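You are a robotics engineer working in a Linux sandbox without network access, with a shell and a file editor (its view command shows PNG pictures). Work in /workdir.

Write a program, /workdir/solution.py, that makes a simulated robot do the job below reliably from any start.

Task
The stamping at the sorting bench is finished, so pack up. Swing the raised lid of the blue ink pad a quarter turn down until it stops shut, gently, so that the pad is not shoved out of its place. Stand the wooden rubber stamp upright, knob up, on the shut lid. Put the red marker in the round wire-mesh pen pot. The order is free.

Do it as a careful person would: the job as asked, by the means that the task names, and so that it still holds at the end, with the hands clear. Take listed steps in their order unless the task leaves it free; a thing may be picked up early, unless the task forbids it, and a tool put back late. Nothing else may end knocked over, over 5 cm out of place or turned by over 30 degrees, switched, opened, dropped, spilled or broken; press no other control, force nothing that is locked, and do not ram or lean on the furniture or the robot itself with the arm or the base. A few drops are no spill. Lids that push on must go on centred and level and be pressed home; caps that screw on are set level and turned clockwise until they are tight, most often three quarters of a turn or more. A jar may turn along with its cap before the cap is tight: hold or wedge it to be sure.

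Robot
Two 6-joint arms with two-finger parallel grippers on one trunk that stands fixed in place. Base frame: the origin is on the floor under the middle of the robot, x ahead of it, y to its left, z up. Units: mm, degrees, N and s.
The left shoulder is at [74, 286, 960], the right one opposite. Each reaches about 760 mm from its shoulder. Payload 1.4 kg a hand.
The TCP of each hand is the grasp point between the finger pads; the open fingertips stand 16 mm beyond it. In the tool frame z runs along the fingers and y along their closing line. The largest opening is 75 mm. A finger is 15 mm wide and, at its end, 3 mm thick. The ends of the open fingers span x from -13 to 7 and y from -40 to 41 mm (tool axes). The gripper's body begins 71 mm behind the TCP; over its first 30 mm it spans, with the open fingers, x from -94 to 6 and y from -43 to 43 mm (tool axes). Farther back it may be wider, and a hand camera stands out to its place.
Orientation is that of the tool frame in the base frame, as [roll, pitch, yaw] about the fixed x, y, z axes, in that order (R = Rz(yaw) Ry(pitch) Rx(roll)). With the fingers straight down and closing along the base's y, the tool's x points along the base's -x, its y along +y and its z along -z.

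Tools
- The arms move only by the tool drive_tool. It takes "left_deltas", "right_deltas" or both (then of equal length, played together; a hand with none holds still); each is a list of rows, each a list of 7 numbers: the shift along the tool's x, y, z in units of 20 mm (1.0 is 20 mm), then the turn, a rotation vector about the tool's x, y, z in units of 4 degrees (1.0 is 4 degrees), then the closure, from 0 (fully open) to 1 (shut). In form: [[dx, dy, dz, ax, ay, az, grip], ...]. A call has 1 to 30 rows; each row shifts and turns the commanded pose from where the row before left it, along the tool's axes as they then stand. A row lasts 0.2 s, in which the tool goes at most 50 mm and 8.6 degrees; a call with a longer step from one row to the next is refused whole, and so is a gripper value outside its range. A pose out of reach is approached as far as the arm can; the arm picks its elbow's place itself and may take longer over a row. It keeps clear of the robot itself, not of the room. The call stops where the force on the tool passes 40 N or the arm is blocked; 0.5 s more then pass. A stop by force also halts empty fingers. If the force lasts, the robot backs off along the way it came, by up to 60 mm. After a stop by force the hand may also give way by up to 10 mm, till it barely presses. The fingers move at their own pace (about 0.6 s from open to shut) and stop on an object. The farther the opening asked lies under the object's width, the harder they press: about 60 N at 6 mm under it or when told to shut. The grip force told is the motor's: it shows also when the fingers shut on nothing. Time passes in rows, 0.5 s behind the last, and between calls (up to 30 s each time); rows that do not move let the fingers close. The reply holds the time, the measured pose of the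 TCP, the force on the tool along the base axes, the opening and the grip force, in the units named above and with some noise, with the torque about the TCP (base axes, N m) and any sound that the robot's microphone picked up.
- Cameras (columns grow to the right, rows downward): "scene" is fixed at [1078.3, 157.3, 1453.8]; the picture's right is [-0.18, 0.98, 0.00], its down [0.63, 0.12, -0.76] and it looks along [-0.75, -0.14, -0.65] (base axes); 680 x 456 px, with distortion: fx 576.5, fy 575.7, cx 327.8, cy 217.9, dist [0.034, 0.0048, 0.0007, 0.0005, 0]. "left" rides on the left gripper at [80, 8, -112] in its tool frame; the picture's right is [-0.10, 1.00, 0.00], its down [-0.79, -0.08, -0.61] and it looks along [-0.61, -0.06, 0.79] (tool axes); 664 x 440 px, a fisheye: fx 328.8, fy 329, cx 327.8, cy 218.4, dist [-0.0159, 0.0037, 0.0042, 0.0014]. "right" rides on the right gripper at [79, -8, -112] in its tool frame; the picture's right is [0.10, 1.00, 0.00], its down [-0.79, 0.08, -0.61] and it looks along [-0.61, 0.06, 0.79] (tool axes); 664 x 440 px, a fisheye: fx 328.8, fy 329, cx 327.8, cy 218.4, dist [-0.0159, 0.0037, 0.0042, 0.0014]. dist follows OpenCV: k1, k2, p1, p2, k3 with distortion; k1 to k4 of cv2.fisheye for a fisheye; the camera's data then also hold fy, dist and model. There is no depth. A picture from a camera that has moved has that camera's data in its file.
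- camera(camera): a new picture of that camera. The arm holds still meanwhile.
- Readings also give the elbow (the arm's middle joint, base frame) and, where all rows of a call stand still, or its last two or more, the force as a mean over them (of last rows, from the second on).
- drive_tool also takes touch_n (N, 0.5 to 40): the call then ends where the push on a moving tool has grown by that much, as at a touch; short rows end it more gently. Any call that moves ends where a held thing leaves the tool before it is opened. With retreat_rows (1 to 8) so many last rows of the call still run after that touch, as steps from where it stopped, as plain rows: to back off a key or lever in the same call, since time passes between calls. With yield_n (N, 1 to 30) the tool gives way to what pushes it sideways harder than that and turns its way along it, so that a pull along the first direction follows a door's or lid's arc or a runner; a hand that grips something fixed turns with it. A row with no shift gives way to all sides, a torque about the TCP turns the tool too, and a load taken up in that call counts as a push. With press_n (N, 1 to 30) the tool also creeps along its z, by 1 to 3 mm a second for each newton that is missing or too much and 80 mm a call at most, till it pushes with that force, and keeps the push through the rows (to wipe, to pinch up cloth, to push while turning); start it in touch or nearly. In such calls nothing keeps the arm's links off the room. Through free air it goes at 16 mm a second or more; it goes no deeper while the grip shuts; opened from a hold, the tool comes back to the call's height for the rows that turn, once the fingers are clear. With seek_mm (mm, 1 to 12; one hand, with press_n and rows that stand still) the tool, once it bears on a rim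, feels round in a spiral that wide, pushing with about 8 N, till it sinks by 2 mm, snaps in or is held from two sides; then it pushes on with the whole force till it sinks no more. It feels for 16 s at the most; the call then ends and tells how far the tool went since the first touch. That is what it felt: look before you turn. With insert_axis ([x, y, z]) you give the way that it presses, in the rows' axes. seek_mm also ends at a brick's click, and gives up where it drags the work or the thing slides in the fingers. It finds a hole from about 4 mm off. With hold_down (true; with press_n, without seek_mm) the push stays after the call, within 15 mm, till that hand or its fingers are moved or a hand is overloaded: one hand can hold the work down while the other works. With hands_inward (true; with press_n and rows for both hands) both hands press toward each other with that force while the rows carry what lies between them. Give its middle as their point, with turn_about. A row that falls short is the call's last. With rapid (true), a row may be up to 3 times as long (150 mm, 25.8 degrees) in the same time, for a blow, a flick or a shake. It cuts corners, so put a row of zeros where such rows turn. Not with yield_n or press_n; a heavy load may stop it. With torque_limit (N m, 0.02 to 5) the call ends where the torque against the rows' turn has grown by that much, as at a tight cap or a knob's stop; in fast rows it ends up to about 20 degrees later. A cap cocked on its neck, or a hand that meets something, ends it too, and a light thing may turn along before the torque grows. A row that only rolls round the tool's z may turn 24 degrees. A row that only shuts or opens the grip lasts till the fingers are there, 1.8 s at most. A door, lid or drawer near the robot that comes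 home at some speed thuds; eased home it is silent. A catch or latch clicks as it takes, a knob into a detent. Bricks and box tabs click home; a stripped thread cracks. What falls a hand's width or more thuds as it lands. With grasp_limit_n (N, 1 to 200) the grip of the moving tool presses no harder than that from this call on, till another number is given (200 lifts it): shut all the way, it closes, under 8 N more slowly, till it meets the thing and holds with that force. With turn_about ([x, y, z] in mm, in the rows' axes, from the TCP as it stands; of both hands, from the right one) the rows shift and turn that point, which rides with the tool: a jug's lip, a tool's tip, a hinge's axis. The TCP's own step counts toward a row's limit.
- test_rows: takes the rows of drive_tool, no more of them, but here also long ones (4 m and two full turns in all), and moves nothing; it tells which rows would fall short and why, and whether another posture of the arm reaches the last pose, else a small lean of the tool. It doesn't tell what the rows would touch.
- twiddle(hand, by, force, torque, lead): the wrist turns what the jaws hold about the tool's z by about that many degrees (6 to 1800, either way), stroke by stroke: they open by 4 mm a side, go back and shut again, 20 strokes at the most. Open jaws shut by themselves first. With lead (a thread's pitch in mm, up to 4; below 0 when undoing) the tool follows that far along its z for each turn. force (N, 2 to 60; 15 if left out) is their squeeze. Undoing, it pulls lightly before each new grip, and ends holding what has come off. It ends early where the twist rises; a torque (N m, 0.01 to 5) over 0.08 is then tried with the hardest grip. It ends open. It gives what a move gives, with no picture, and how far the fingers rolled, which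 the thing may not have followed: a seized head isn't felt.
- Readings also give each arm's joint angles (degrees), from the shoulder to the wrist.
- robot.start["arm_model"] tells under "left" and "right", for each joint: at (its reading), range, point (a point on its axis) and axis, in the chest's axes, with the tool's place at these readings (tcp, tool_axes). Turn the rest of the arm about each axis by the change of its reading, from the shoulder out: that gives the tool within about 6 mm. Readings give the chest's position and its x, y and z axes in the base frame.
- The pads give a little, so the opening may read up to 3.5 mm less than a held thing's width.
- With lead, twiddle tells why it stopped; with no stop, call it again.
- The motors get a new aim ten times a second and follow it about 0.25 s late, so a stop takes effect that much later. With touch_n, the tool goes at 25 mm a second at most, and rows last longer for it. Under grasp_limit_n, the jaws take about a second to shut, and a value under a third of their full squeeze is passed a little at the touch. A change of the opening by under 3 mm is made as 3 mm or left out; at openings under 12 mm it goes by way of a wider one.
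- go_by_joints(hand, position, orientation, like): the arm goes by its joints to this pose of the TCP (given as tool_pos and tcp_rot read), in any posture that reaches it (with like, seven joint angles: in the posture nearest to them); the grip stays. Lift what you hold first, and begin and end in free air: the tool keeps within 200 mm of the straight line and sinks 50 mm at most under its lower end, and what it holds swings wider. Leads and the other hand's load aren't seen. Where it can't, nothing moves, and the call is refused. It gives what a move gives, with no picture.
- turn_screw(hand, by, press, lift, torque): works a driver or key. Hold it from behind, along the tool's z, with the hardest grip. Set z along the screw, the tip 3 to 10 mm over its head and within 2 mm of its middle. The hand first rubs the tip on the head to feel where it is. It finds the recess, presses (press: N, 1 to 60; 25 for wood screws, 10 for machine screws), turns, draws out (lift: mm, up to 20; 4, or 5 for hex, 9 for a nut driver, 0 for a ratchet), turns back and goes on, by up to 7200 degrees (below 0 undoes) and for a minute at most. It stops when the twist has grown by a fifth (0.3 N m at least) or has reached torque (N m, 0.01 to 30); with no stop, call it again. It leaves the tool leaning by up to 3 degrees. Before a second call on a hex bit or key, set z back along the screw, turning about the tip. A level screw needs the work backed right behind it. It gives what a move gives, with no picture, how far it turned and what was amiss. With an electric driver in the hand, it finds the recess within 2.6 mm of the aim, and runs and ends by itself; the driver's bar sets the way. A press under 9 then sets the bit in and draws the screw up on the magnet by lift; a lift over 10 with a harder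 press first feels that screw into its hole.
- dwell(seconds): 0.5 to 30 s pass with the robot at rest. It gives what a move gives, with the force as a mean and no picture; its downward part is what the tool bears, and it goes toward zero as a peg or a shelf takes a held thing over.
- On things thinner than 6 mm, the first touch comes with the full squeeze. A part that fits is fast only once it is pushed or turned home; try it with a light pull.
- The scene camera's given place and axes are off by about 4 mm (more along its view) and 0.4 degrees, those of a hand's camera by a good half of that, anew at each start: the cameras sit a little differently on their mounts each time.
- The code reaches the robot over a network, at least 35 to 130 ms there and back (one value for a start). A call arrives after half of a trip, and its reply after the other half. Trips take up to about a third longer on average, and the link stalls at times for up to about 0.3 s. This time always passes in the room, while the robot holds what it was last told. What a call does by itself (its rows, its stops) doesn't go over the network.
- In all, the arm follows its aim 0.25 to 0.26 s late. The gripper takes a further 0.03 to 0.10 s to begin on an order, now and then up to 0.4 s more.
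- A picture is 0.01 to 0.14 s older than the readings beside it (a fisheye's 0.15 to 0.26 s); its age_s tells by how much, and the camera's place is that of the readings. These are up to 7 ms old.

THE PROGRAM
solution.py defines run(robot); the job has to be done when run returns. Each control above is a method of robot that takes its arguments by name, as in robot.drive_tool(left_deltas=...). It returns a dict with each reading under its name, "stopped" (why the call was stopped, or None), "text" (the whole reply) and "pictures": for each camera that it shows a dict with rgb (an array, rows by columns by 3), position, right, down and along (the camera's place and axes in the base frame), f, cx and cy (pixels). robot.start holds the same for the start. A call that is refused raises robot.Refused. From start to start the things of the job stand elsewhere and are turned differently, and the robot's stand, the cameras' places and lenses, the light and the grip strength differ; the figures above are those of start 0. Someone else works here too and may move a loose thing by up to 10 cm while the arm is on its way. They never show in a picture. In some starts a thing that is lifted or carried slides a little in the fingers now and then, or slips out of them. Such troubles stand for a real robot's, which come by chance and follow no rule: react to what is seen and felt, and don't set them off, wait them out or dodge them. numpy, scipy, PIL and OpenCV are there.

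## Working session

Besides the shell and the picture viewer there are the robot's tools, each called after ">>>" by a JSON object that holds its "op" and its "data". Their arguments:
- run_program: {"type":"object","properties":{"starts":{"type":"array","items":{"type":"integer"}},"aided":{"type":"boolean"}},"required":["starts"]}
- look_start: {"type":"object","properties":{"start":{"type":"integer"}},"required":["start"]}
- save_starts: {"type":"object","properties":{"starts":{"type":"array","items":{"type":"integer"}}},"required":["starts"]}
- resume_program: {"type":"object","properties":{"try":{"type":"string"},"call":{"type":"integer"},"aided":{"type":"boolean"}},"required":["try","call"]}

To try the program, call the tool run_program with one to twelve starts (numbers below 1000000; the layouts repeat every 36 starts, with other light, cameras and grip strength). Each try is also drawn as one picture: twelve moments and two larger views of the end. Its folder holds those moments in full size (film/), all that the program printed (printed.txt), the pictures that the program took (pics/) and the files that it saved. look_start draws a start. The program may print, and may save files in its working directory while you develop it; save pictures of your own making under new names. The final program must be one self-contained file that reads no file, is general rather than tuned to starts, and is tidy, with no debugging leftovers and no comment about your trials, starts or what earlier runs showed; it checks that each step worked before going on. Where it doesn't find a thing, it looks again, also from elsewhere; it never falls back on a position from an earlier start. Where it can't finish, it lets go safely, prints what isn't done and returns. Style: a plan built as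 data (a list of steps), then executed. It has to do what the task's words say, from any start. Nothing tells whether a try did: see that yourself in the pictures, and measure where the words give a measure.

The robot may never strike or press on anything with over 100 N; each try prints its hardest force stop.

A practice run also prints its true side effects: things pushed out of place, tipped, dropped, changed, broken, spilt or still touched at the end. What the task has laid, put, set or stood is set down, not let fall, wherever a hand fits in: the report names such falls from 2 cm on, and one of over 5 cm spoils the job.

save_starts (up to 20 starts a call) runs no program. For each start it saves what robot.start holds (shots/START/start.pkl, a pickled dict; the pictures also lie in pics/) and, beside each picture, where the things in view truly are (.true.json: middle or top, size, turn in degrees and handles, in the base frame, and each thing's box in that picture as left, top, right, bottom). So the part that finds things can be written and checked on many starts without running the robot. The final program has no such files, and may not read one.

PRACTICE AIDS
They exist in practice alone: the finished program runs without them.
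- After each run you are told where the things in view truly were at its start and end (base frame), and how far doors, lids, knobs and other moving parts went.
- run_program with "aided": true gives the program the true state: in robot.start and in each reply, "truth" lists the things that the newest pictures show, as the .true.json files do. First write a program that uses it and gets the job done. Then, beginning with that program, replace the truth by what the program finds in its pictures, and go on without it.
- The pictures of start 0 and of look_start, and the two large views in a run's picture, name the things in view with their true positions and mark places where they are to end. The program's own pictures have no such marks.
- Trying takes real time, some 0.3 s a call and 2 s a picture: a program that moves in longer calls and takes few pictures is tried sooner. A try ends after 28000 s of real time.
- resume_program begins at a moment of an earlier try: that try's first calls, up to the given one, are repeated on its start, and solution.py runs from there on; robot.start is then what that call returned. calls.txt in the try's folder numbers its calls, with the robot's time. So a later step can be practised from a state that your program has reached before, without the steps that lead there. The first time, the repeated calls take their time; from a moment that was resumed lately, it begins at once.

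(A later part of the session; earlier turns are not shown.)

```bash
cd /workdir; cat src/e_plan.py
```

```text
# ---------------------------------------------------------------- planning

BENCH, BARRED = "bench", 1000.0
CLUTTER_HEIGHT = 70.0
PUSH_RADIUS, PUSH_START = 52.0, OPEN_PAD.lid_angle + 42
LID_RADIUS, LIFT_ANGLES = 2 * Pad.HALF_WIDTH, np.linspace(186, 75, 25)
GOAL, ENTRY = 0, 1


class Things(dict):
    """The last sighting of each thing, by name."""

    def __missing__(self, name):
        raise Setback(f"the {name} was not found")


def grid(*values):
    return [column.ravel() for column in np.meshgrid(*(np.asarray(v, float) for v in values), indexing="ij")]


def separation(poses, other):
    """Millimetres plus degrees."""
    return np.linalg.norm(poses.at - other.at, axis=-1) + angle_between(poses, other)


def heading_of(direction):
    return np.degrees(np.arctan2(direction[1], direction[0]))


def tip_depth(axes):
    """How far the fingertips reach below the TCP."""
    return -(axes[..., 2, :] @ (FINGERTIP * [1, 0, 1]).T).min(-1)


def tips_at(points, axes):
    """Tool poses with the fingertips' ends over the points, and their lowest corners level with them."""
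    return Pose(points - axes @ [0, 0, 16.0] * [1, 1, 0] + tip_depth(axes)[..., None] * Z, axes)


def stances(bearing):
    """The choices for the tool's axes where only the fingertips matter, and a cost for each."""
    swing, pitch, roll = grid(range(-60, 61, 20), range(0, 61, 10), range(-90, 91, 30))
    return hand_axes(bearing + swing, pitch, roll), np.square(pitch / 45) + np.square(swing / 120) + np.square(roll / 120)


def cheapest(plans, what):
    """The first item of each plan is its cost."""
    plan = min(plans, key=lambda plan: plan[0], default=[np.inf])
    if plan[0] >= BARRED:
        raise Setback(f"there is no free way to {what}")
    return plan[1:]


class Planner:
    """Rates an arm's poses by how near they come to its joints' ends and to the things around."""

    def __init__(self, arm, things, other_arm=()):
        self.arm, self.things = arm, things
        self.robot = TRUNK + [Ball(ball[:3], ball[3] + 8) for ball in other_arm]
        corners = [thing.place + (thing.shape.span + 40) * turn(Z, range(0, 360, 45)) @ X for thing in things.values()]
        self.work_area = ConvexHull(np.vstack([*corners, X + 450 * Y, X - 450 * Y, 250 * X])[:, :2]).equations

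    def clearance(self, balls, but=()):
        points = balls[..., :3]
        gaps = [solid.distance(points) for solid in self.robot]
        if BENCH not in but:
            gaps.append(points[..., 2] - BENCH_Z)
        for name, thing in self.things.items():
            if name not in but:
                gaps += [solid.distance(thing.pose.inner(points)) for solid in thing.shape.solids]
        return (np.min(gaps, axis=0) - balls[..., 3]).min(-1)

    def trespass(self, balls):
        """How deep balls dip into the clutter that may stand beyond the things of the job."""
        outside = (balls[..., :2] @ self.work_area[:, :2].T + self.work_area[:, 2]).max(-1)
        return np.maximum(np.minimum(outside, BENCH_Z + CLUTTER_HEIGHT - balls[..., 2]) + balls[..., 3], 0).max(-1)

    def strain(self, poses, opening, touching=(), load=None):
        """A cost for each pose, BARRED or more where it won't do. Only fingertips and load may near what is named."""
        angles, slack = self.arm.linkage.inverse(self.arm.as_read(poses))
        cost, able = np.full(slack.shape, np.inf), slack > -1
        if not able.any():
            return cost
        hand, links = self.arm.linkage.balls(angles[able], opening)
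        held = (load.shape.name,) if load else ()
        gaps = [self.clearance(hand[:, :2 * TIP_BALLS], (*touching, *held)), self.clearance(hand[:, 2 * TIP_BALLS:], held),
                self.clearance(links[:, 4:], held),
                np.linalg.norm(links[..., :3] - hand[:, -1:, :3], axis=-1).min(-1) - links[0, 0, 3] - hand[0, -1, 3]]
        if load:
            gaps.append(self.clearance(carried(poses[able], load.balls), (*touching, *held)))
        gaps, slack = np.array(gaps), slack[able]
        cost[able] = np.square(np.maximum(28 - gaps, 0) / 12).sum(0) + np.square(np.maximum(16 - slack, 0) / 7)
        cost[able] += np.square(self.trespass(hand) / 15) + BARRED * ((gaps.min(0) < 1) | (slack < 1.5))
        return cost

    def route(self, end, opening):
        """A fine path to a pose: straight or by the joints, as low as is safe."""
        start, linkage, shares = self.arm.pose, self.arm.linkage, np.linspace(0, 1, 25)
        options = []
        for lift, by_joints in product((0, 25, 50, 80, 120, 170), (False, True)):
            level = min(start.at[2], end.at[2]) + lift
            a, b = (pose.shifted(max(level - pose.at[2], 0) * Z) for pose in (start, end))
            ends = linkage.inverse(Pose.join(a, b))[0]
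            across = linkage.forward(ends[0] + np.outer(shares, ends[1] - ends[0]))[0] if by_joints else a.toward(b, shares)
            path = Pose.join(start.toward(a, shares[:-1:4]), across, b.toward(end, shares[4::4]))
            costs = self.strain(path, opening, (), self.arm.load)
            gone, left = (separation(path, pose) for pose in (start, end))
            excess = costs - np.maximum(min(costs[0], 2 * BARRED) * (gone < 90), min(costs[-1], 2 * BARRED) * (left < 12))
            if abs(np.diff(linkage.inverse(path)[0], axis=0)).max() < 25:
                options.append((2 * excess.max() + lift / 30 + 0.4 * by_joints, path))
        return cheapest(options, f"move the {self.arm.side} hand")[0]

    def vantage(self, near, thing):
        """The cost and the pose, close to the one given and with its axes, from which the hand sees a thing best."""
        x, y, z = grid(np.arange(-140, 141, 20), np.arange(-140, 141, 20), np.arange(0, 121, 20))
        opening = self.arm.width if self.arm.load else OPEN
        poses, lens = near.shifted(np.column_stack([x, y, z])), self.arm.lens(opening, self.arm.load)
        lens.blind = cv2.dilate(lens.blind.astype(np.uint8), np.ones((31, 31))) > 0
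        outline = thing.shape.template(thing.pose.inner((near @ lens.camera).at), 12).points
        points = poses.inverse().outer(thing.pose.outer(outline))
        sight = lens.camera.inner(points.mean(1))
        cost = 8 * (1 - lens.sees(points).mean(1)) + (np.hypot(x, y) + z) / 100 + 3 * (1 - unit(sight)[:, 2])
        cost += np.maximum(185 - np.linalg.norm(sight, axis=1), 0) / 25 + np.linalg.norm(poses.at - self.arm.pose.at, axis=1) / 500
        best = np.argsort(cost)[:400]
        cost = cost[best] + self.strain(poses[best], opening, (), self.arm.load)
        return cost.min(), poses[best[cost.argmin()]]

    def without_lid(self):
        return Planner(self.arm, {**self.things, Pad.name: self.things[Pad.name]._replace(shape=SHUT_PAD)})

    def push(self):
        """The cost and the tool's axes of the best way to swing the lid shut."""
        pad = self.things[Pad.name]
        axes, cost = stances(heading_of(pad.place - self.arm.base))
        path = push_path(pad.pose, axes, np.linspace(PUSH_START, 0, 6))
        cost += self.without_lid().strain(path, 0, (Pad.name, BENCH)).max(1) + self.strain(path[:, 0], 0, (Pad.name,))
        cost += self.strain(path[:, 0].shifted(50 * Z), 0)
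        flanks = FLANKS @ np.swapaxes(axes, 1, 2)
        overhang = np.max(flanks @ -pad.pose.axes[:, 1] / np.maximum(flanks[..., 2], 1), axis=1)
        cost += 1.5 * np.square(np.maximum(overhang, 0))
        return cost.min(), axes[cost.argmin()]

    def hold(self):
        """The cost and the tool's axes of the best way to hold the pad down."""
        pad = self.things[Pad.name]
        axes, cost = stances(heading_of(pad.place - self.arm.base))
        cost += self.strain(hold_pose(pad.pose, axes), 0, (Pad.name, BENCH))
        return cost.min(), axes[cost.argmin()]

    def lift(self, holder):
        """The cost of the best way to raise a flat lid, the tool's axes for it, and those of the arm that holds the pad."""
        pad, linkage = self.things[Pad.name], self.arm.linkage
        axes, cost = stances(heading_of(pad.place - self.arm.base))
        paths, overhang = lift_path(pad.pose, axes[:, None], LID_RADIUS)[:, ::8], nose(axes, -pad.pose.axes[:, 1])[1]
        cost += self.without_lid().strain(paths, 0, (Pad.name, BENCH)).max(1) + 40 * np.square(overhang) + BARRED * (overhang > 0.6)
        plans = [(np.inf, None, None)]
        for i in np.argsort(cost)[:24:4]:
            if cost[i] < BARRED:
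                swept = np.concatenate(linkage.balls(linkage.inverse(paths[i])[0], 0), axis=1).reshape(-1, 4)
                hold_cost, hold_axes = Planner(holder, {**self.things, Pad.name: pad._replace(shape=OPEN_PAD)}, swept).hold()
                plans.append((cost[i] + hold_cost, axes[i], hold_axes))
        return min(plans, key=lambda plan: plan[0])

    def set_down(self, errand, load):
        """The cost and the number of the best of an errand's goals for a load."""
        goals, entries, cost = errand.goals(self.things)
        hands = goals @ load.pose.inverse()
        cost = cost + self.strain(entries @ load.pose.inverse(), errand.free, (errand.target,), load)
        able = cost < BARRED
        if able.any():
            cost[able] += self.strain(hands[able], errand.free, (errand.target, BENCH), load)
            cost[able] += self.strain(hands[able].backed(45), errand.free, (errand.name,)) / 2
            cost[able] += angle_between(goals[able], load.origin.pose) / 120
        return cost.min(), cost.argmin()

    def carry(self, errand):
        """The cost of the best way to run an errand, and the number of its grasp."""
        thing = self.things[errand.name]
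        grasps, cost = errand.grasps(thing.pose)
        cost = cost + self.strain(grasps, errand.wide, (errand.name, BENCH))
        cost += self.strain(grasps.shifted(45 * Z), errand.wide, (errand.name,))
        best = np.inf, 0
        for i in np.argsort(cost)[:120]:
            if cost[i] >= min(best[0] - 1, BARRED):
                break
            held = grasps[i].inverse() @ thing.pose
            best = min(best, (cost[i] + self.set_down(errand, Load(thing, held, held))[0], i))
        return best


def round_hinge(pad, height, radius, angles):
    """Points on an arc about the hinge's line, at angles that count like the lid's."""
    angles = np.radians(angles)[:, None]
    return pad.outer([0, Pad.HALF_WIDTH, height] + radius * (np.sin(angles) * Z - np.cos(angles) * Y))


def push_path(pad, axes, angles):
    """Tool poses that take the shut fingertips over the back of the lid, for each choice of axes and each angle."""
    return tips_at(round_hinge(pad, Pad.TOP, PUSH_RADIUS, angles), axes[..., None, :, :])


def nose(axes, ahead):
    """The fingertips' corner that first meets a low wall ahead, from the TCP, and how steeply the fingers overhang it."""
    corners = FINGERTIP @ np.swapaxes(axes, -1, -2)
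    low = corners[..., 2] < corners[..., 2].min(-1, keepdims=True) + 5
    first = np.take_along_axis(corners, np.where(low, corners @ ahead, -np.inf).argmax(-1)[..., None, None], -2)
    rest = np.concatenate([corners, (FLANKS + 16 * Z) @ np.swapaxes(axes, -1, -2)], -2) - first
    return first[..., 0, :], np.max(rest @ ahead / np.maximum(rest[..., 2], 1), axis=-1)


def lift_path(pad, axes, radius):
    """Tool poses that take that corner round the hinge, from the far wall of a flat lid."""
    corners = round_hinge(pad, Pad.HINGE_Z, radius, LIFT_ANGLES)
    return Pose(corners - nose(axes, -pad.axes[:, 1])[0] * [1, 1, 0] + tip_depth(axes)[..., None] * Z, axes)


def hold_pose(pad, axes):
    return tips_at(pad.outer([0, -16, Pad.FELT_Z]), axes)


# The choices for taking a thing: tool poses and a cost for each.

def stamp_grasps(stamp):
    """Round the knob, a little deep; no deeper than the bench lets the fingertips go."""
    heading, pitch = grid(range(0, 360, 15), range(-30, 61, 10))
    axes, knob = hand_axes(heading, pitch), stamp.outer(Stamp.KNOB)
    at = knob + 4 * axes[:, :, 2] + 7 * axes[:, :, 0]
    at[:, 2] = np.maximum(at[:, 2], BENCH_Z + 1 + tip_depth(axes))
    return Pose(at, axes), np.square(pitch / 45) + (pitch < 0) + 20 * np.square(axes[:, :, 1] @ stamp.axes[:, 2])


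def marker_grasps(marker):
    """Across the barrel near either end, with the fingertips on the bench."""
    along, pitch, flip = grid([24, 34, 44, 78, 112], np.arange(-40, 41, 5), [0, 180])
    axes = hand_axes(heading_of(marker.axes[:, 2]) + flip, pitch)
    at = marker.outer(np.outer(along, Z)) - 11 * axes[:, :, 2]
    at[:, 2] = BENCH_Z + tip_depth(axes)
    return Pose(at, axes), np.square(pitch / 45) + np.minimum(abs(along - 34) / 30, 1)


# The choices for setting it down: its poses there, those from which it is lowered, and a cost for each.

def on_lid(things):
    """The stamp upright in the middle of the lid, best with its block along the pad."""
    yaw = np.arange(0, 360, 15.0)
    goals = things[Pad.name].pose @ Pose(Pad.TOP * Z, turn(Z, yaw))
    return goals, goals.shifted(25 * Z), 3 * np.square(np.sin(np.radians(yaw)))


def in_pot(things):
    """The marker on the pot's floor, either end down and near upright; it enters by the middle of the rim."""
    lean, bearing, spin, flip = grid([0, 9, 18], range(0, 360, 45), range(0, 360, 15), [0, 1])
    lean, bearing, spin, flip = (column[(lean > 0) | (bearing == 0)] for column in (lean, bearing, spin, flip))
    pot, axes = things[Pot.name].pose.at, turn(Z, bearing) @ turn(Y, lean) @ turn(Z, spin)
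    ends = Pose(np.outer(flip, Z) * Marker.LENGTH, turn(X, 180 * flip))
    feet = pot + 4 * Z - axes[:, :, 2] * [1, 1, 0] * Pot.HEIGHT / 2
    return Pose(feet, axes) @ ends, Pose(pot + (Pot.HEIGHT + 24) * Z, axes) @ ends, np.square(lean / 14)


def on_bench(things, origin, near):
    """A thing as it lay but shifted and turned, on the bench between the other things, best near a given place."""
    places = [origin.place] + [thing.place for name, thing in things.items() if name != origin.shape.name]
    spots = np.array([origin.place] + [(a + b + c) / 3 for a, b, c in combinations_with_replacement(places, 3)]) * [1, 1, 0]
    spot, yaw = grid(range(len(spots)), range(0, 360, 45))
    spots = spots[spot.astype(int)]
    goals = Pose(spots, turn(Z, yaw)) @ origin.pose.shifted(-origin.place * [1, 1, 0])
    return goals, goals.shifted(35 * Z), np.hypot(*(spots - near)[:, :2].T) / 50


# How a thing is taken and where it goes: the openings to take it and to let it go, its width in the grip,
# and the ways it may lie once it has been handled.
Errand = namedtuple("Errand", "name grasps target goals wide free width forms")
MARKER_TO_POT = Errand(Marker.name, marker_grasps, Pot.name, in_pot, 44.0, 36.0, (8.0, 19.0), [MARKER])
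STAMP_TO_LID = Errand(Stamp.name, stamp_grasps, Pad.name, on_lid, 66.0, 56.0, (24.0, 37.0), [STAMP, STAMP_ON_SIDE, STAMP_ON_END])
ERRANDS = {errand.name: errand for errand in (MARKER_TO_POT, STAMP_TO_LID)}
```

```bash
cd /workdir; cat src/f_job.py
```

```text
# ---------------------------------------------------------------- the job

class Job:
    def __init__(self, robot):
        self.robot, self.things, self.missed = robot, Things(), {}
        self.forms = {shape.name: [shape] for shape in (OPEN_PAD, POT, MARKER, STAMP)}
        self.arms = [Arm(robot, side) for side in ("left", "right")]

    # ---- moving about

    def planner(self):
        """For the working arm, which also has to mind the other one unless that is parked."""
        others = [ball for arm in self.arms if arm is not self.arm and not arm.parked for ball in arm.balls()]
        return Planner(self.arm, self.things, others)

    def travel(self, target, opening=OPEN):
        arm = self.arm
        opening, speed = (arm.opening, 22) if arm.load else (opening, 35)
        arm.follow(arm.as_read(self.planner().route(target, max(opening, arm.width))), speed, opening)

    def park(self):
        for arm in sorted(self.arms, key=lambda arm: arm is not self.arm):
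            if not arm.parked:
                self.arm = arm
                self.withdraw()
                self.travel(arm.home)

    def take_turn(self, arm):
        """Only one arm at a time is over the bench."""
        if not all(other.parked for other in self.arms if other is not arm):
            self.park()
        self.arm = arm

    def withdraw(self):
        """Straight up, until hand and load are clear of everything."""
        arm = self.arm
        poses = arm.pose.shifted(np.outer(range(0, 161, 20), Z))
        costs = self.planner().strain(poses, arm.width if arm.load else OPEN, (), arm.load)
        rise = np.argmin(np.maximum(costs + BARRED * (poses.at[:, 2] < BENCH_Z + 120), 4))
        if rise:
            arm.line(poses[rise].shifted(12 * Z), 12)

    def face(self, name, near):
        """Go to where, close to a pose, the hand's camera sees a thing well."""
        self.travel(*cheapest([self.planner().vantage(near, self.things[name])], f"see the {name}"))

    def overlook(self, thing, height, swing=0):
        """Take either empty hand to where it looks down on a thing."""
        plans = []
        for arm, pitch in product(self.arms, (0, 20, 40)):
            near = Pose([*thing.place[:2], BENCH_Z + height], hand_axes(heading_of(thing.place - arm.base) + swing, pitch))
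            cost, pose = Planner(arm, self.things).vantage(near, thing)
            plans.append((cost + pitch / 30 + 3 * (arm is not self.arm), arm, pose))
        arm, pose = cheapest(plans, f"see the {thing.shape.name}")
        self.take_turn(arm)
        self.travel(pose)

    # ---- looking

    def view(self, arm=None):
        """A picture from the scene camera or a hand's. The hand's also shows how its load sits."""
        camera = arm.side if arm else "scene"
        picture = self.robot.camera(camera=camera)["pictures"][camera]
        view = View(picture)
        if arm:
            arm.reading = view.camera @ arm.camera.inverse()
            view.mount(arm)
            view.blind = arm.lens(arm.width).blind
            if arm.load:
                arm.load = arm.load._replace(pose=view.find_held(arm.load.shape, arm.pose, arm.load.grasped))
                view.blind = arm.lens(arm.width, arm.load).blind
        for other in self.arms:
            if other is not arm:
                view.hide_balls(other.balls())
        return view

    def glance(self):
        """Note what the scene camera sees to have been moved."""
        view = self.view()
        for name, old in self.things.items():
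            new = view.find_again(old, [old.shape])
            if new and np.linalg.norm(new.place - old.place) > 45:
                self.things[name] = new

    def locate(self, *names):
        """Find the things whose places are not known: by the scene camera where it is sure, else by a search."""
        lost = [name for name in names if name not in self.things]
        if not lost:
            return self.glance()
        self.park()
        view = self.view()
        guesses = {name: view.find_any(self.forms[name], 400 * X, 750) for name in lost}
        for name, found in guesses.items():
            if found and found[0].score > 1.2 and not (name in self.missed and found[0].matches(self.missed[name], 40)):
                self.things[name] = found[0]
        for name in lost:
            if name not in self.things:
                self.search(name, guesses[name])

    def search(self, name, guesses):
        """Look from above at the likely places, until two pictures from different sides agree on the thing."""
        places = [*guesses[:1], *filter(None, [self.missed.get(name)]), *self.things.values(), *guesses[1:4]]
        for swing in (0, 35, -35) * 3:
            if not places:
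                break
            near = places.pop(0)
            if self.do([(Job.overlook, near, 190, swing)]):
                for found in self.view(self.arm).find_any(self.forms[name], near.place, 260)[:1]:
                    if found.score > 1 and any(found.matches(guess, 35) for guess in guesses):
                        self.things[name] = found
                        return
                    if found.score > 1:
                        guesses, places = [found, *guesses], [found, *places]

    def look(self, name, view=None):
        """Find a thing anew with the working hand's camera, and learn from it how the hand is held."""
        old, view = self.things[name], view or self.view(self.arm)
        new = view.find_again(old, self.forms[name])
        if new is None or new.score < 0.65:
            self.lose(name)
        self.things[name] = new
        if new.shape is not old.shape:
            raise Setback(f"the {name} is not as it was thought to be")
        self.arm.learn(new)
        view.mount(self.arm)
        return view

    def confirm(self, name):
        """A further look from where the hand is. The thing may be hidden or hard to make out from there."""
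        view, old = self.view(self.arm), self.things[name]
        new, in_sight = view.find_again(old, [old.shape]), view.share_seen(old.shape, old.pose) > 0.55
        if new and not new.matches(old):
            self.things[name] = new
            raise Setback(f"the {name} has been moved")
        if in_sight and not new:
            self.lose(name)
        if in_sight and new.score > 0.9:
            self.things[name] = new
            self.arm.learn(new)

    def lose(self, name):
        self.missed[name] = self.things.pop(name)
        raise Setback(f"the {name} is not where it was")

    # ---- handling

    def raise_lid(self):
        """A lid that has fallen flat open offers no hold. One hand keeps the pad in its place,
        so that the other's fingertips can press on the lid's far wall and carry it up by friction."""
        if self.things[Pad.name].shape is not FLAT_PAD:
            return
        plans = [(*Planner(lifter, self.things).lift(holder), lifter, holder) for lifter, holder in (self.arms, self.arms[::-1])]
        lift_axes, hold_axes, lifter, holder = cheapest(plans, "reach the flat lid")
        self.take_turn(holder)
        self.touch_down(lambda pad: hold_pose(pad, hold_axes))
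        holder.follow(holder.linkage.sprung(holder.reading, -Z, V[3], V[4]), 8)
        self.arm = lifter
        self.touch_down(lambda pad: lift_path(pad, lift_axes, LID_RADIUS + 7)[0])
        pad = self.things[Pad.name] = self.things[Pad.name]._replace(shape=OPEN_PAD)
        arc, hinge = (lifter.as_read(lift_path(pad.pose, lift_axes, radius)) for radius in (LID_RADIUS - V[0], 0))
        aims = lifter.linkage.sprung(arc, unit(hinge.at - arc.at), V[1], V[2])
        lifter.follow(Pose.join(lifter.reading, aims[0]).shifted(-10 * Z), 5)
        lifter.follow(aims, 4)
        for self.arm in (lifter, holder):
            self.arm.follow(Pose.join(self.arm.reading, self.arm.reading.shifted(pad.pose.axes @ [0, -20, 45])), 8)
            self.arm.follow(self.arm.aim.shifted(40 * Z), 15)
            self.travel(self.arm.home)

    def touch_down(self, beside):
        """Set the shut fingertips down at a pose that depends on the pad's."""
        arm = self.arm

        def spot():
            return beside(self.things[Pad.name].pose)

        self.face(Pad.name, spot().shifted(100 * Z))
        self.look(Pad.name)
        self.travel(spot().shifted(50 * Z), 0.0)
        self.confirm(Pad.name)
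        arm.settle(spot().shifted(25 * Z), 3)
        height = arm.lower(spot(), 12)
        if not -12 < height < 12:
            raise Setback("the fingertips did not come down where they should")
        arm.sag += height

    def shut_lid(self):
        """Draw the shut fingertips slowly over the hinge from behind the lid, then feel that it lies on the pad."""
        if self.things[Pad.name].shape is SHUT_PAD:
            return
        axes, arm = cheapest([(*Planner(arm, self.things).push(), arm) for arm in self.arms], "reach the lid")
        self.take_turn(arm)

        def arc():
            return push_path(self.things[Pad.name].pose, axes, np.linspace(PUSH_START, 12, 24))

        self.face(Pad.name, arc()[0].shifted(90 * Z))
        self.look(Pad.name)
        axes, = cheapest([self.planner().push()], "reach the lid")
        self.face(Pad.name, arc()[0].shifted(55 * Z))
        self.confirm(Pad.name)
        self.travel(arc()[0].shifted(50 * Z), 0.0)
        self.confirm(Pad.name)
        arm.settle(arc()[0], 3)
        self.confirm(Pad.name)
        self.forms[Pad.name] = [SHUT_PAD, OPEN_PAD]
        arm.follow(arm.aim_for(arc()), 5)
        pad = self.things[Pad.name] = self.things[Pad.name]._replace(shape=SHUT_PAD)
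        arm.lower(push_path(pad.pose, axes, [0])[0], 12)
        arm.line(arm.pose.shifted(60 * Z))

    def bring_near(self, errand):
        """Where neither hand can take a thing straight to its goal, first lay it somewhere better."""
        def least_cost(things):
            return min(Planner(arm, things).carry(errand)[0] for arm in self.arms)

        if least_cost(self.things) < BARRED:
            return
        origin = self.things[errand.name]
        goals, entries, cost = on_bench(self.things, origin, self.things[errand.target].place)
        cost += [least_cost(Things({**self.things, errand.name: origin._replace(pose=goal)})) for goal in goals]
        relay = errand._replace(target=BENCH, goals=lambda things: (goals, entries, cost))
        self.pick(relay)
        self.set_down(relay)
        self.locate(errand.name)

    def pick(self, errand):
        name = errand.name
        choice, arm = cheapest([(*Planner(arm, self.things).carry(errand), arm) for arm in self.arms], f"take the {name}")
        self.take_turn(arm)

        def grasp():
            return errand.grasps(self.things[name].pose)[0][choice]

        self.face(name, grasp().shifted(100 * Z))
        self.look(name)
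        choice, = cheapest([self.planner().carry(errand)], f"take the {name}")
        self.travel(grasp().shifted(50 * Z), errand.wide)
        self.confirm(name)
        arm.settle(grasp().shifted(27 * Z), 3)
        self.confirm(name)
        if grasp().at[2] - tip_depth(grasp().axes) > BENCH_Z + 5:
            arm.settle(grasp().shifted(14 * Z), 2)
            arm.settle(grasp(), 2)
        elif not -12 < arm.lower(grasp(), 12) < 12:
            raise Setback(f"the fingertips did not find the bench beside the {name}")
        held = grasp().inverse() @ self.things[name].pose
        self.confirm(name)
        arm.grip(0.0, 6)
        origin = self.missed[name] = self.things.pop(name)
        self.forms[name] = errand.forms
        if not errand.width[0] < arm.width < errand.width[1]:
            arm.grip(errand.wide, 4)
            raise Setback(f"the grip on the {name} is {arm.width} mm wide")
        arm.load = Load(origin, held, held)
        arm.line(arm.pose.shifted(60 * Z), 10)

    def set_down(self, errand):
        arm, what = self.arm, f"set the {errand.name} down"

        def hand(stage):
            return errand.goals(self.things)[stage][choice] @ arm.load.pose.inverse()

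        self.glance()
        choice, = cheapest([self.planner().set_down(errand, arm.load)], what)
        if errand.target != BENCH:
            self.face(errand.target, hand(ENTRY))
            self.look(errand.target)
            choice, = cheapest([self.planner().set_down(errand, arm.load)], what)
        self.travel(hand(ENTRY))
        if errand.target != BENCH:
            self.confirm(errand.target)
        arm.settle(hand(ENTRY), 4)
        if not -18 < arm.lower(hand(GOAL), 18) < 18:
            raise Setback(f"the {errand.name} did not come to rest at the right height")
        if errand.target != BENCH:
            self.confirm(errand.target)
        self.let_go(errand.free)

    def let_go(self, opening):
        arm = self.arm
        arm.load = None
        arm.grip(arm.width + 3, 2)
        arm.grip(opening, 5)
        arm.line(arm.pose.backed(50), 10)
        arm.line(arm.pose.shifted(50 * Z), 20)

    def put_back(self):
        """Free the hand: set its load down on the bench, best where it lay."""
        if self.arm.load:
            origin = self.arm.load.origin
            goals = on_bench(self.things, origin, origin.place)
            self.set_down(ERRANDS[origin.shape.name]._replace(target=BENCH, goals=lambda things: goals))

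    def put_down_here(self):
        """The last resort to free the hand: straight down until something bears the load."""
        arm = self.arm
        if arm.load:
            try:
                arm.lower(arm.pose.shifted((BENCH_Z - arm.pose.at[2]) * Z), 0)
            finally:
                self.let_go(arm.width + 25)

    # ---- checking

    def check_lid(self):
        """From above, the lid's bright top shows where the felt was. Once shut, it stays so."""
        self.locate(Pad.name)
        self.overlook(self.things[Pad.name], 130)
        view = self.view(self.arm)
        shut = view.find_again(self.things[Pad.name]._replace(shape=SHUT_PAD), [SHUT_PAD])
        if shut and shut.score > 1.1:
            self.things[Pad.name], self.forms[Pad.name] = shut, [SHUT_PAD]
        else:
            self.look(Pad.name, view)
            raise Setback("the lid is not seen to be shut")

    def require_shut_lid(self):
        if self.things[Pad.name].shape is not SHUT_PAD:
            raise Setback("the lid is not shut")

    def check_marker(self):
        """Its red barrel shows in the pot's mouth, and it is not lying beside the pot."""
        for swing in (0, 40, -40) * (Marker.name not in self.things):
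            self.things[Pot.name], self.forms[Pot.name] = self.things[Pot.name]._replace(shape=FULL_POT), [FULL_POT]
            self.overlook(self.things[Pot.name], 225, swing)
            view, pot = self.look(Pot.name), self.things[Pot.name]
            if any(lying.score > 1 and not lying.overlaps(pot) for lying in view.find(MARKER, pot.place, 190)):
                break
            if view.area(RED, pot.pose.outer(ring(Pot.RADIUS, Pot.HEIGHT, 10)[0])) > 100:
                return
        self.things[Pot.name], self.forms[Pot.name] = self.things[Pot.name]._replace(shape=POT), [POT]
        raise Setback("the marker is not in the pot")

    def check_stamp(self):
        """It stands upright, well inside the lid's edges."""
        for swing in (0, 40) * (Stamp.name not in self.things):
            pad = self.things[Pad.name]
            self.overlook(Sighting(STAMP_ON_LID, pad.pose @ STAMP_ON_LID.rest), 160, swing)
            view = self.view(self.arm)
            for stamp in view.find_any([STAMP_ON_LID, *STAMP_TO_LID.forms[1:]], pad.place, 130)[:1]:
                if stamp.shape is STAMP_ON_LID and stamp.score > 1:
                    view.hide_balls(carried(stamp.pose, Stamp.balls))
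                    pad = view.find_again(pad, [SHUT_PAD])
                    if pad and np.all(abs(pad.pose.inner(stamp.pose.at)[:2]) < [32, 22]):
                        self.things[Stamp.name], self.things[Pad.name] = stamp, pad
                        return
        raise Setback("the stamp is not standing on the lid")

    # ---- running a list of actions

    def do(self, actions):
        """Whether all actions went through."""
        try:
            for action, *arguments in actions:
                action(self, *arguments)
        except (Setback, self.robot.Refused) as setback:
            print(f"setback: {setback}")
            return False
        return True

    def attempt(self, actions):
        """The same, but after a setback the hand is left empty and clear."""
        if self.do(actions):
            return True
        any(self.do(recovery) for recovery in RECOVERIES)
        return False


# ---------------------------------------------------------------- the plan

Step = namedtuple("Step", "title actions checks")
TRIES = 6
PLAN = [
    Step("shut the lid of the ink pad",
         actions=[(Job.locate, Pad.name, Pot.name, Marker.name, Stamp.name),
                  (Job.raise_lid,),
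                  (Job.shut_lid,)],
         checks=[(Job.check_lid,)]),
    Step("put the marker in the pen pot",
         actions=[(Job.locate, Pot.name, Marker.name),
                  (Job.bring_near, MARKER_TO_POT),
                  (Job.pick, MARKER_TO_POT),
                  (Job.set_down, MARKER_TO_POT)],
         checks=[(Job.check_marker,)]),
    Step("stand the stamp on the shut lid",
         actions=[(Job.locate, Pad.name, Stamp.name),
                  (Job.require_shut_lid,),
                  (Job.bring_near, STAMP_TO_LID),
                  (Job.pick, STAMP_TO_LID),
                  (Job.set_down, STAMP_TO_LID)],
         checks=[(Job.check_stamp,)]),
]
RECOVERIES = 3 * [[(Job.withdraw,), (Job.put_back,)]] + [[(Job.put_down_here,)]]


def run(robot):
    job, undone = Job(robot), []
    for step in PLAN:
        for _ in range(TRIES):
            job.attempt(step.actions)
            if job.attempt(step.checks):
                break
        else:
            undone.append(step.title)
    any(job.attempt([(Job.park,)]) for _ in range(3))
    print(f"Not done: {'; '.join(undone)}." if undone else "All done.")
```

```bash
cd /workdir; cat exp4.py; echo ------; cat exp12.py; echo ------; cat exp10.py; echo -----; cat devlog.py; echo -----; cat mk.sh build.sh ed.py; echo ----; cat show.py; cat hist.py; ls runs | tail -20
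```

```text
# experiment harness: resumes with the true places as first beliefs
def _truth_things(job):
    r = job.robot.camera(camera='scene'); T = {t['name']: t for t in r['truth']}
    def P(n): return Pose([*T[n]['centre'][:2], 720.], turn(Z, T[n]['yaw']))
    a = T['ink pad lid']['now']
    job.things[Pad.name] = Sighting(FLAT_PAD if a > 130 else OPEN_PAD if a > 30 else SHUT_PAD, P(Pad.name)); job.forms[Pad.name] = [job.things[Pad.name].shape]
    job.things[Stamp.name] = Sighting(STAMP, P(Stamp.name)); job.things[Pot.name] = Sighting(POT, P(Pot.name))
    R = turn(Z, T[Marker.name]['yaw'] + 90); job.things[Marker.name] = Sighting(MARKER, Pose(P(Marker.name).at + R @ X * 7.75, R) @ MARKER.rest)
def _tell(job, cam='scene'):
    job.view(None if cam == 'scene' else job.arm); T = {t['name']: t for t in job.robot.last['truth']}
    print('truth', [(T[n]['centre'], T[n].get('now', T[n].get('yaw'))) for n in ('ink pad', 'ink pad lid') if n in T])
def _exp(robot):
    job = Job(robot); _truth_things(job)
    job.raise_lid(); _tell(job)
_run = _exp
------
VARIANTS = [(10, 5, 15, 14, 90), (10, 3, 12, 14, 90), (12, 3, 12, 10, 65)]
def _state(job):
    r = job.robot.robot.camera(camera='scene'); T = {t['name']: t for t in r['truth']}
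    return np.array(T["ink pad"]["centre"]), T['ink pad']['yaw'], T['ink pad lid']['now']
def _knock(job):
    _truth_things(job); pad = job.things[Pad.name]
    if pad.shape is not OPEN_PAD: return
    mirror = Things({**job.things, Pad.name: pad._replace(pose=pad.pose @ Pose([0, 72, 0], turn(Z, 180)))})
    axes, arm = cheapest([(*Planner(arm, mirror).push(), arm) for arm in job.arms], "knock")
    job.take_turn(arm); path = push_path(mirror[Pad.name].pose, axes, np.linspace(132, 60, 10)); job.things[Pad.name] = pad._replace(shape=SHUT_PAD)
    job.travel(path[0].shifted(60 * Z), 0.); arm.follow(arm.as_read(path), 8); arm.line(arm.pose.shifted(60 * Z)); job.park()
def _exp(robot):
    global V
    job = Job(robot)
    for V in VARIANTS:
        job.attempt([(_knock,)]); a = _state(job)
        if a[2] < 170: job.attempt([(_knock,)]); a = _state(job)
        if a[2] < 170: _print('not flat', a[2]); break
        _truth_things(job); n = job.robot.n; job.attempt([(Job.raise_lid,)]); job.park(); b = _state(job)
        _print(V, '#', n, 'lid', b[2], 'pad', ((b[0] - a[0]) @ turn(Z, a[1]))[:2].round(), (b[1] - a[1] + 180) % 360 - 180)
_run = _exp
------
_follow = Arm.follow
def _fo(self, path, speed, opening=None):
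    if _where()[-1:] != ['raise_lid'] or self.side != JOB.arm.side: return _follow(self, path, speed, opening)
    parts = [path] if path.at.ndim == 1 or len(path.at) < 5 or not SPLIT else [path[:2], path[2:3], path[3:4], path[4:6], path[6:9], path[9:14], path[14:]]
    for p in parts:
        _follow(self, p, speed, opening)
        r = JOB.robot.robot.camera(camera=self.side); T = {t['name']: t for t in r['truth']}; P = JOB.things[Pad.name].pose
        _print(self.side[0], P.inner(self.pose.at).round(), 'lag', ((self.reading.at - self.aim.at) @ P.axes).round(), [(T[n]['centre'], T[n].get('now', T[n].get('yaw'))) for n in ('ink pad',) if n in T], T.get('ink pad lid', {}).get('now'))
Arm.follow = _fo
SPLIT = True
-----


# ======== development only
import pickle, time, traceback, sys
LOG = dict(views=[], moves=[], notes=[])
def _pp(p): return (np.array(p.at), np.array(p.axes))
def _sn(shape): return [k for k in 'OPEN_PAD FLAT_PAD SHUT_PAD MARKER POT FULL_POT STAMP STAMP_ON_LID STAMP_ON_SIDE STAMP_ON_END'.split() if globals()[k] is shape][0]
def _where(): return [f.name for f in traceback.extract_stack() if f.name in Job.__dict__ or f.name in ('lower', 'settle', 'grip')]
def _sg(s): return s and (_sn(s.shape), _pp(s.pose), s.score, s.tilt, s.sag)
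class _Spy:
    def __init__(s, robot):
        s.robot, s.start, s.Refused, s.n, s.t = robot, robot.start, robot.Refused, 0, 0
        if 'left' not in s.start['pictures']: s.start = dict(s.start, pictures={c: s.camera(camera=c)['pictures'][c] for c in ('left', 'right')})
    def camera(s, **k):
        s.n += 1; r = s.robot.camera(**k); s.last = r; s.t = r.get('t', s.t); return r
    def drive_tool(s, **k):
        s.n += 1; r = s.robot.drive_tool(**k); s.t = r['t']
        side = 'left' if 'left_deltas' in k else 'right'
        a = [x for x in JOB.arms if x.side == side][0]; aim = a.aim
        for row in k[side + '_deltas']: aim = aim @ Pose(np.array(row[:3]) * 20, Rotation.from_rotvec(np.array(row[3:6]) * 4, degrees=True).as_matrix())
        LOG['moves'].append(dict(n=s.n, t=r['t'], side=side, aim=_pp(aim), rows=len(k[side + '_deltas']), pos=r[side + '_tool_pos'], rot=r[side + '_tcp_rot'], F=r[side + '_contact_force'], T=r[side + '_wrist_torque'],
            w=r[side + '_gripper_width'], g=r[side + '_grasp_force'], q=r[side + '_joint angles'], stopped=r['stopped'], where=_where(),
            extra={k: v for k, v in r.items() if not k.startswith(('left_', 'right_', 'right joints', 'left joints', 'chest')) and k not in ('text', 't', 'stopped', 'truth', 'pictures')}))
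        return r
    def __getattr__(s, n): return getattr(s.robot, n)
_init = Job.__init__
def _i(self, robot):
    global JOB; JOB = self; _init(self, robot)
Job.__init__ = _i
_view = Job.view
def _v(self, arm=None):
    v = _view(self, arm)
    p = dict(v.picture); p['rgb'] = cv2.imencode('.png', np.asarray(p['rgb'], np.uint8))[1]
    v.entry = dict(n=self.robot.n, t=self.robot.t, cam=arm.side if arm else 'scene', picture=p, tcp=v.tcp, camera=_pp(v.camera), likeliest=v.likeliest, blind=np.packbits(v.blind), truth=self.robot.last.get('truth'), finds=[], notes=[],
        arms={a.side: dict(reading=_pp(a.reading), pose=_pp(a.pose), tilt=a.tilt, sag=a.sag, width=a.width, angles=a.angles, load=a.load and (_sn(a.load.shape), _pp(a.load.pose), _pp(a.load.grasped))) for a in self.arms},
        things={n: _sg(s) for n, s in self.things.items()}, where=_where())
    LOG['views'].append(v.entry); return v
Job.view = _v
def _wrap(name):
    f = getattr(View, name)
    def w(self, *a):
        r = f(self, *a)
        if hasattr(self, 'entry'):
            if name == 'area': self.entry['notes'].append(f'area {r:.0f}')
            else:
                old = a[0] if name == 'find_again' else None
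                self.entry['finds'].append(dict(kind=name, old=_sg(old), new=_sg(r[0] if name == 'find_any' and r else r or None), camera=_pp(self.camera), tcp=self.tcp, share=old and self.share_seen(old.shape, old.pose), offset=old and r and r.offset(old), all=self._all)); 
        self._all = []
        return r
    setattr(View, name, w)
for _n in ('find_again', 'find_any', 'area'): _wrap(_n)
_find = View.find
def _f(self, *a):
    r = _find(self, *a); self._all = getattr(self, '_all', []) + [_sg(x) for x in r]; return r
View.find = _f
_print = print
def print(*a):
    LOG['notes'].append((JOB.robot.n, JOB.robot.t, ' '.join(map(str, a)))); _print(f'#{JOB.robot.n} t{JOB.robot.t:.0f}', *a)
_run = run
def run(robot):
    try: _run(_Spy(robot))
    except Exception: traceback.print_exc(file=sys.stdout)
    finally: pickle.dump(LOG, open('log.pkl', 'wb'))
-----
#!/bin/bash
cd /workdir; ./build.sh; cat lib.py devlog.py $1 > solution.py; python -c "import solution"
#!/bin/bash
cd /workdir; cat src/[a-z]_*.py > ${1:-lib.py}
def sub(p,*pairs):
    p='/workdir/src/'+p; s=open(p).read()
    for a,b in pairs:
        if isinstance(a,tuple): i=s.index(a[0]); a=s[i:s.index(a[1],i)]
        assert s.count(a)==1,(a,s.count(a)); s=s.replace(a,b)
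    open(p,'w').write(s)
----
"""show.py RUN:START moves [from to] | views [n,...] [scale] | finds"""
from dev import *
import glob, lib
def load(run):
    return pickle.load(open('/workdir/runs/%03d_start%s'%(int(run.split(':')[0]),run.split(':')[1])+'/log.pkl','rb'))
def pic(e):
    p=dict(e['picture']); p['rgb']=cv2.imdecode(p['rgb'],1); return p
def blind(e,p): return np.unpackbits(e['blind'])[:p['rgb'].shape[0]*p['rgb'].shape[1]].reshape(p['rgb'].shape[:2]).astype(bool)
def mkview(e,mask=True):
    p=pic(e); v=View(p)
    if 'camera' in e: v.camera=Pose(*e['camera']); v.likeliest=e['likeliest']
    v.tcp=e['tcp']
    if mask: v.blind=blind(e,p)
    return v
def sg(x): return x and Sighting(getattr(lib,x[0]),Pose(*x[1]),*x[2:])
def seen_pose(tcp,s):
    """pose in the frame of the view's (uncorrected) camera"""
    if tcp is None: return s.pose
    return Pose(tcp+s.tilt.T@(s.pose.at+s.sag*Z-tcp),s.tilt.T@s.pose.axes)
def render(e,gain=1.3,marks=True):
    p=pic(e); im=np.clip(p['rgb'][:,:,::-1]*gain,0,255).astype(np.uint8).copy()
    if not marks: return im
    cs,_=cv2.findContours(blind(e,p).astype(np.uint8),cv2.RETR_LIST,cv2.CHAIN_APPROX_NONE); cv2.drawContours(im,cs,-1,(255,0,255),1)
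    def dots(v,sh,pose,col):
        t=sh.template(pose.inner(v.camera.at),3.5)
        for a,b in zip(*v.project(pose.outer(t.points))): cv2.circle(im,(int(round(a)),int(round(b))),1,col,-1)
    for f in e['finds']:
        v=Lens(p,Pose(*f['camera']))
        if f['new']: s=sg(f['new']); dots(v,s.shape,seen_pose(f['tcp'],s),(0,255,0))
        elif f['old']: s=sg(f['old']); dots(v,s.shape,s.pose,(0,0,255))
    for side,a in e['arms'].items():
        if a['load']: dots(Lens(p,Pose(*e['camera'])),getattr(lib,a['load'][0]),Pose(*a['pose'])@Pose(*a['load'][1]),(0,255,255))
    return im
def tr(e): return {t['name']:t for t in e['truth'] or []} if not isinstance(e['truth'],dict) else e['truth']
np.set_printoptions(legacy="1.25")
if __name__=='__main__':
    L=load(sys.argv[1])
    if sys.argv[2]=='moves':
        lo,hi=(map(int,sys.argv[3:5]) if len(sys.argv)>3 else (0,9999))
        for m in L['moves']:
            if lo<=m['n']<=hi:
                R=Rotation.from_euler('xyz',m['rot'],degrees=True).as_matrix()
                print(m['n'],m['t'],m['side'][0],m['rows'],'/'.join(m['where'][-3:]),m['pos'],'lag',(m['pos']-m['aim'][0]).round(1).tolist(),f"{np.linalg.norm(turn_vector(R@m['aim'][1].T)):.1f}",'F',np.round(m['F']).astype(int).tolist(),'w',m['w'],m['stopped'] or '',m['extra'] or '')
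    elif sys.argv[2]=='finds':
        lo,hi=(map(int,sys.argv[3:5]) if len(sys.argv)>3 else (0,9999))
        for e in L['views']:
            if lo<=e['n']<=hi:
                for f in e['finds']:
                    best={}
                    for x in f['all']: best[x[0]]=max(best.get(x[0],-9),x[2])
                    s=sg(f['new'])
                    print(e['n'],e['cam'],'/'.join(e['where'][-2:]),f['kind'][5:],f['old'] and f['old'][0],'share',f['share'] and round(f['share'],2),'->',s and (f['new'][0],s.place.round().astype(int).tolist(),round(s.score,2),'tilt',round(np.linalg.norm(turn_vector(s.tilt)),1),'sag',round(s.sag,1)),'off',f['offset'] and round(f['offset']),{k:round(v,2) for k,v in best.items()},e['notes'] or '')
    else:
        ns=eval(sys.argv[3]) if len(sys.argv)>3 and sys.argv[3] else None
        E=[e for e in L['views'] if ns is None or e['n'] in ns]
        sc=float(sys.argv[4]) if len(sys.argv)>4 else (0.5 if len(E)>9 else 0.75 if len(E)>4 else 1)
        sheet([render(e,marks=sys.argv[2]=='views') for e in E],'v/s.png',cols=4 if sc<=0.5 else 3 if sc<1 else 2,scale=sc,labels=[f"{e['n']} {e['cam']} {(e['where'] or [''])[-1]}" for e in E]); print([e['n'] for e in E])
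from show import *
L=load(sys.argv[1]); lo,hi=map(int,sys.argv[2:4]); names=sys.argv[4].split(',')
for e in L['views']:
    if lo<=e['n']<=hi:
        T=tr(e); print(e['n'],round(e['t'],1),e['cam'],(e['where'] or [''])[-1],[(t['centre'],t.get('yaw',t.get('now')),t.get('tilt','')) for n in names for k,t in T.items() if k.endswith(n)])
019_start19
020_start19
021_start19
022_start19
023_start19
024_start19
025_start19
026_start19
027_start19
028_start19
029_start19
030_start19
031_start19
032_start19
033_start19
034_start0
034_start16
034_start7
034_start9
035_start16
```

```bash
cd /workdir; export OMP_NUM_THREADS=1 OPENBLAS_NUM_THREADS=1; python show.py 35:16 moves 61 115 2>&1 | cut -c1-230 | head -70; python hist.py 35:16 61 115 pad,lid | cut -c1-200 | head -40
```

```text
62 139.8 l 25 touch_down/face/travel [454.5, -94.9, 846.9] lag [-0.2, 3.7, 2.8] 0.2 F [-5, 4, 1] w 74.8  
64 143.6 l 6 raise_lid/touch_down/travel [573.4, -107.5, 797.9] lag [-1.0, -1.8, 8.2] 0.6 F [-10, 7, 2] w 0.0  
66 147.7 l 3 raise_lid/touch_down/settle [574.6, -104.8, 766.5] lag [-2.8, -1.7, 6.1] 0.4 F [-8, 5, 3] w 0.0  
67 148.7 l 2 raise_lid/touch_down/lower [574.9, -104.3, 758.0] lag [-3.0, -1.2, 5.4] 0.5 F [-6, 3, 3] w 0.0  
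68 149.7 l 1 raise_lid/touch_down/lower [576.2, -104.7, 754.0] lag [-2.1, -1.4, 6.5] 0.4 F [-8, 4, 3] w 0.0  
69 150.4 l 1 raise_lid/touch_down/lower [575.7, -104.5, 749.6] lag [-2.4, -1.1, 5.8] 0.5 F [-7, 4, 3] w 0.0  
70 151.2 l 1 raise_lid/touch_down/lower [576.4, -104.8, 747.7] lag [-1.7, -1.2, 6.9] 0.4 F [-11, 8, 4] w 0.0  
71 152.1 l 1 raise_lid/touch_down/lower [577.1, -104.9, 746.1] lag [-0.6, -1.3, 8.3] 0.4 F [-5, 3, 1] w 0.0  
72 152.9 l 1 raise_lid/touch_down/lower [577.6, -105.3, 744.2] lag [0.6, -1.8, 9.4] 0.6 F [-11, 7, 4] w 0.0  
73 153.7 l 1 raise_lid/touch_down/lower [578.8, -105.8, 744.6] lag [1.8, -2.3, 12.8] 0.9 F [-2, 2, 3] w 0.0  
74 154.5 l 1 raise_lid/touch_down/lower [579.6, -106.6, 743.8] lag [2.6, -3.1, 15.0] 1.3 F [-7, 5, 4] w 0.0  
75 155.5 l 1 raise_lid/touch_down/lower [581.4, -108.1, 744.2] lag [4.4, -4.6, 18.4] 1.8 F [1, -1, 2] w 0.0  
76 156.7 l 3 raise_lid/touch_down/lower [581.6, -107.6, 744.9] lag [4.6, -4.1, 3.7] 1.7 F [7, -5, -2] w 0.0  
77 161.0 l 16 attempt/do/raise_lid [581.5, -109.7, 747.5] lag [48.1, -41.1, 82.6] 16.2 F [3, -2, 1] w 0.0 stopped in row 16 (left hand): the arm was blocked; the commanded pose is now the measured one {'stops so far': 1, 'stopped 
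78 164.2 l 13 attempt/do/withdraw [577.6, -106.2, 837.5] lag [-3.9, 3.5, -22.0] 3.0 F [0, 0, -3] w 0.0  {'stops so far': 1}
79 165.6 l 4 park/withdraw [579.0, -107.2, 870.2] lag [-2.5, 2.5, -21.3] 3.0 F [2, 0, -2] w 0.0  {'stops so far': 1}
80 172.0 l 28 park/travel [235.3, 501.6, 1039.6] lag [1.6, -5.4, 17.7] 2.0 F [-1, -3, -3] w 75.0  {'stops so far': 1}
83 178.6 l 26 touch_down/face/travel [452.5, -94.8, 842.7] lag [-3.2, 4.8, -1.5] 2.2 F [-6, 6, 1] w 75.0  {'stops so far': 1}
85 182.7 l 6 raise_lid/touch_down/travel [575.4, -105.6, 792.2] lag [-0.1, 0.7, 2.1] 1.5 F [6, -5, 0] w 0.0  {'stops so far': 1}
87 186.8 l 3 raise_lid/touch_down/settle [576.8, -104.1, 769.3] lag [-2.4, 2.2, 2.2] 1.8 F [6, -4, 0] w 0.0  {'stops so far': 1}
88 187.8 l 2 raise_lid/touch_down/lower [574.6, -102.5, 755.5] lag [-5.4, 4.5, -3.6] 2.4 F [-8, 4, 2] w 0.0  {'stops so far': 1}
89 188.6 l 1 raise_lid/touch_down/lower [578.1, -104.5, 753.1] lag [-3.9, 3.9, -2.0] 2.0 F [-10, 6, 3] w 0.0  {'stops so far': 1}
90 189.4 l 1 raise_lid/touch_down/lower [577.9, -105.0, 752.7] lag [-4.2, 3.9, 0.8] 1.8 F [-4, 3, 2] w 0.0  {'stops so far': 1}
91 190.2 l 1 raise_lid/touch_down/lower [576.8, -104.2, 747.0] lag [-5.6, 4.9, -1.9] 2.3 F [-6, 4, 3] w 0.0  {'stops so far': 1}
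92 191.1 l 1 raise_lid/touch_down/lower [578.5, -105.8, 744.2] lag [-4.8, 3.9, -1.7] 2.0 F [-12, 6, 4] w 0.0  {'stops so far': 1}
93 191.9 l 1 raise_lid/touch_down/lower [578.6, -105.1, 741.3] lag [-4.7, 4.6, -1.6] 2.2 F [-7, 4, 2] w 0.0  {'stops so far': 1}
94 192.7 l 1 raise_lid/touch_down/lower [578.7, -105.6, 739.1] lag [-4.6, 4.1, -0.8] 2.1 F [-7, 3, 1] w 0.0  {'stops so far': 1}
95 193.5 l 1 raise_lid/touch_down/lower [579.5, -106.0, 737.6] lag [-3.8, 3.7, 0.7] 1.8 F [-1, 0, 2] w 0.0  {'stops so far': 1}
96 194.3 l 1 raise_lid/touch_down/lower [578.9, -105.5, 733.6] lag [-4.4, 4.2, -0.3] 2.0 F [-4, 3, 3] w 0.0  {'stops so far': 1}
97 195.1 l 1 raise_lid/touch_down/lower [580.7, -106.1, 733.3] lag [-2.6, 3.6, 2.4] 1.6 F [4, -2, 0] w 0.0  {'stops so far': 1}
98 195.9 l 1 raise_lid/touch_down/lower [580.4, -106.4, 732.2] lag [-2.9, 3.3, 4.3] 1.6 F [-4, 2, 3] w 0.0  {'stops so far': 1}
99 196.7 l 1 raise_lid/touch_down/lower [581.6, -106.5, 731.9] lag [-1.7, 3.2, 7.0] 1.3 F [-8, 4, 4] w 0.0  {'stops so far': 1}
100 197.5 l 1 raise_lid/touch_down/lower [582.5, -107.4, 731.7] lag [-0.8, 2.3, 9.8] 1.1 F [-8, 6, 5] w 0.0  {'stops so far': 1}
101 198.3 l 1 raise_lid/touch_down/lower [583.5, -108.3, 731.1] lag [0.2, 1.4, 12.2] 0.7 F [-10, 7, 7] w 0.0  {'stops so far': 1}
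102 201.9 l 15 attempt/do/withdraw [578.6, -104.9, 829.5] lag [-4.7, 4.8, -21.4] 3.1 F [1, 0, -2] w 0.0  {'stops so far': 1}
103 203.2 l 4 park/withdraw [581.5, -106.7, 864.6] lag [-1.8, 3.0, -18.3] 2.8 F [-5, 4, -2] w 0.0  {'stops so far': 1}
104 209.5 l 28 park/travel [234.1, 500.9, 1038.7] lag [0.4, -6.1, 17.5] 1.8 F [-1, -2, -3] w 74.8  {'stops so far': 1}
63 139.8 left look [([572.0, -117.0, 726.0], 138.0, 0), ([523.0, -172.0, 723.0], 180.0, '')]
65 143.6 left confirm [([572.0, -117.0, 726.0], 138.0, 0), ([523.0, -172.0, 723.0], 180.0, ''), ([792.0, 278.0, 732.0], -90.0, 0)]
84 178.6 left look [([573.0, -118.0, 726.0], 138.0, 0), ([524.0, -172.0, 723.0], 180.0, '')]
86 182.7 left confirm [([573.0, -118.0, 726.0], 138.0, 0), ([524.0, -172.0, 723.0], 180.0, ''), ([792.0, 278.0, 732.0], -90.0, 0)]
```

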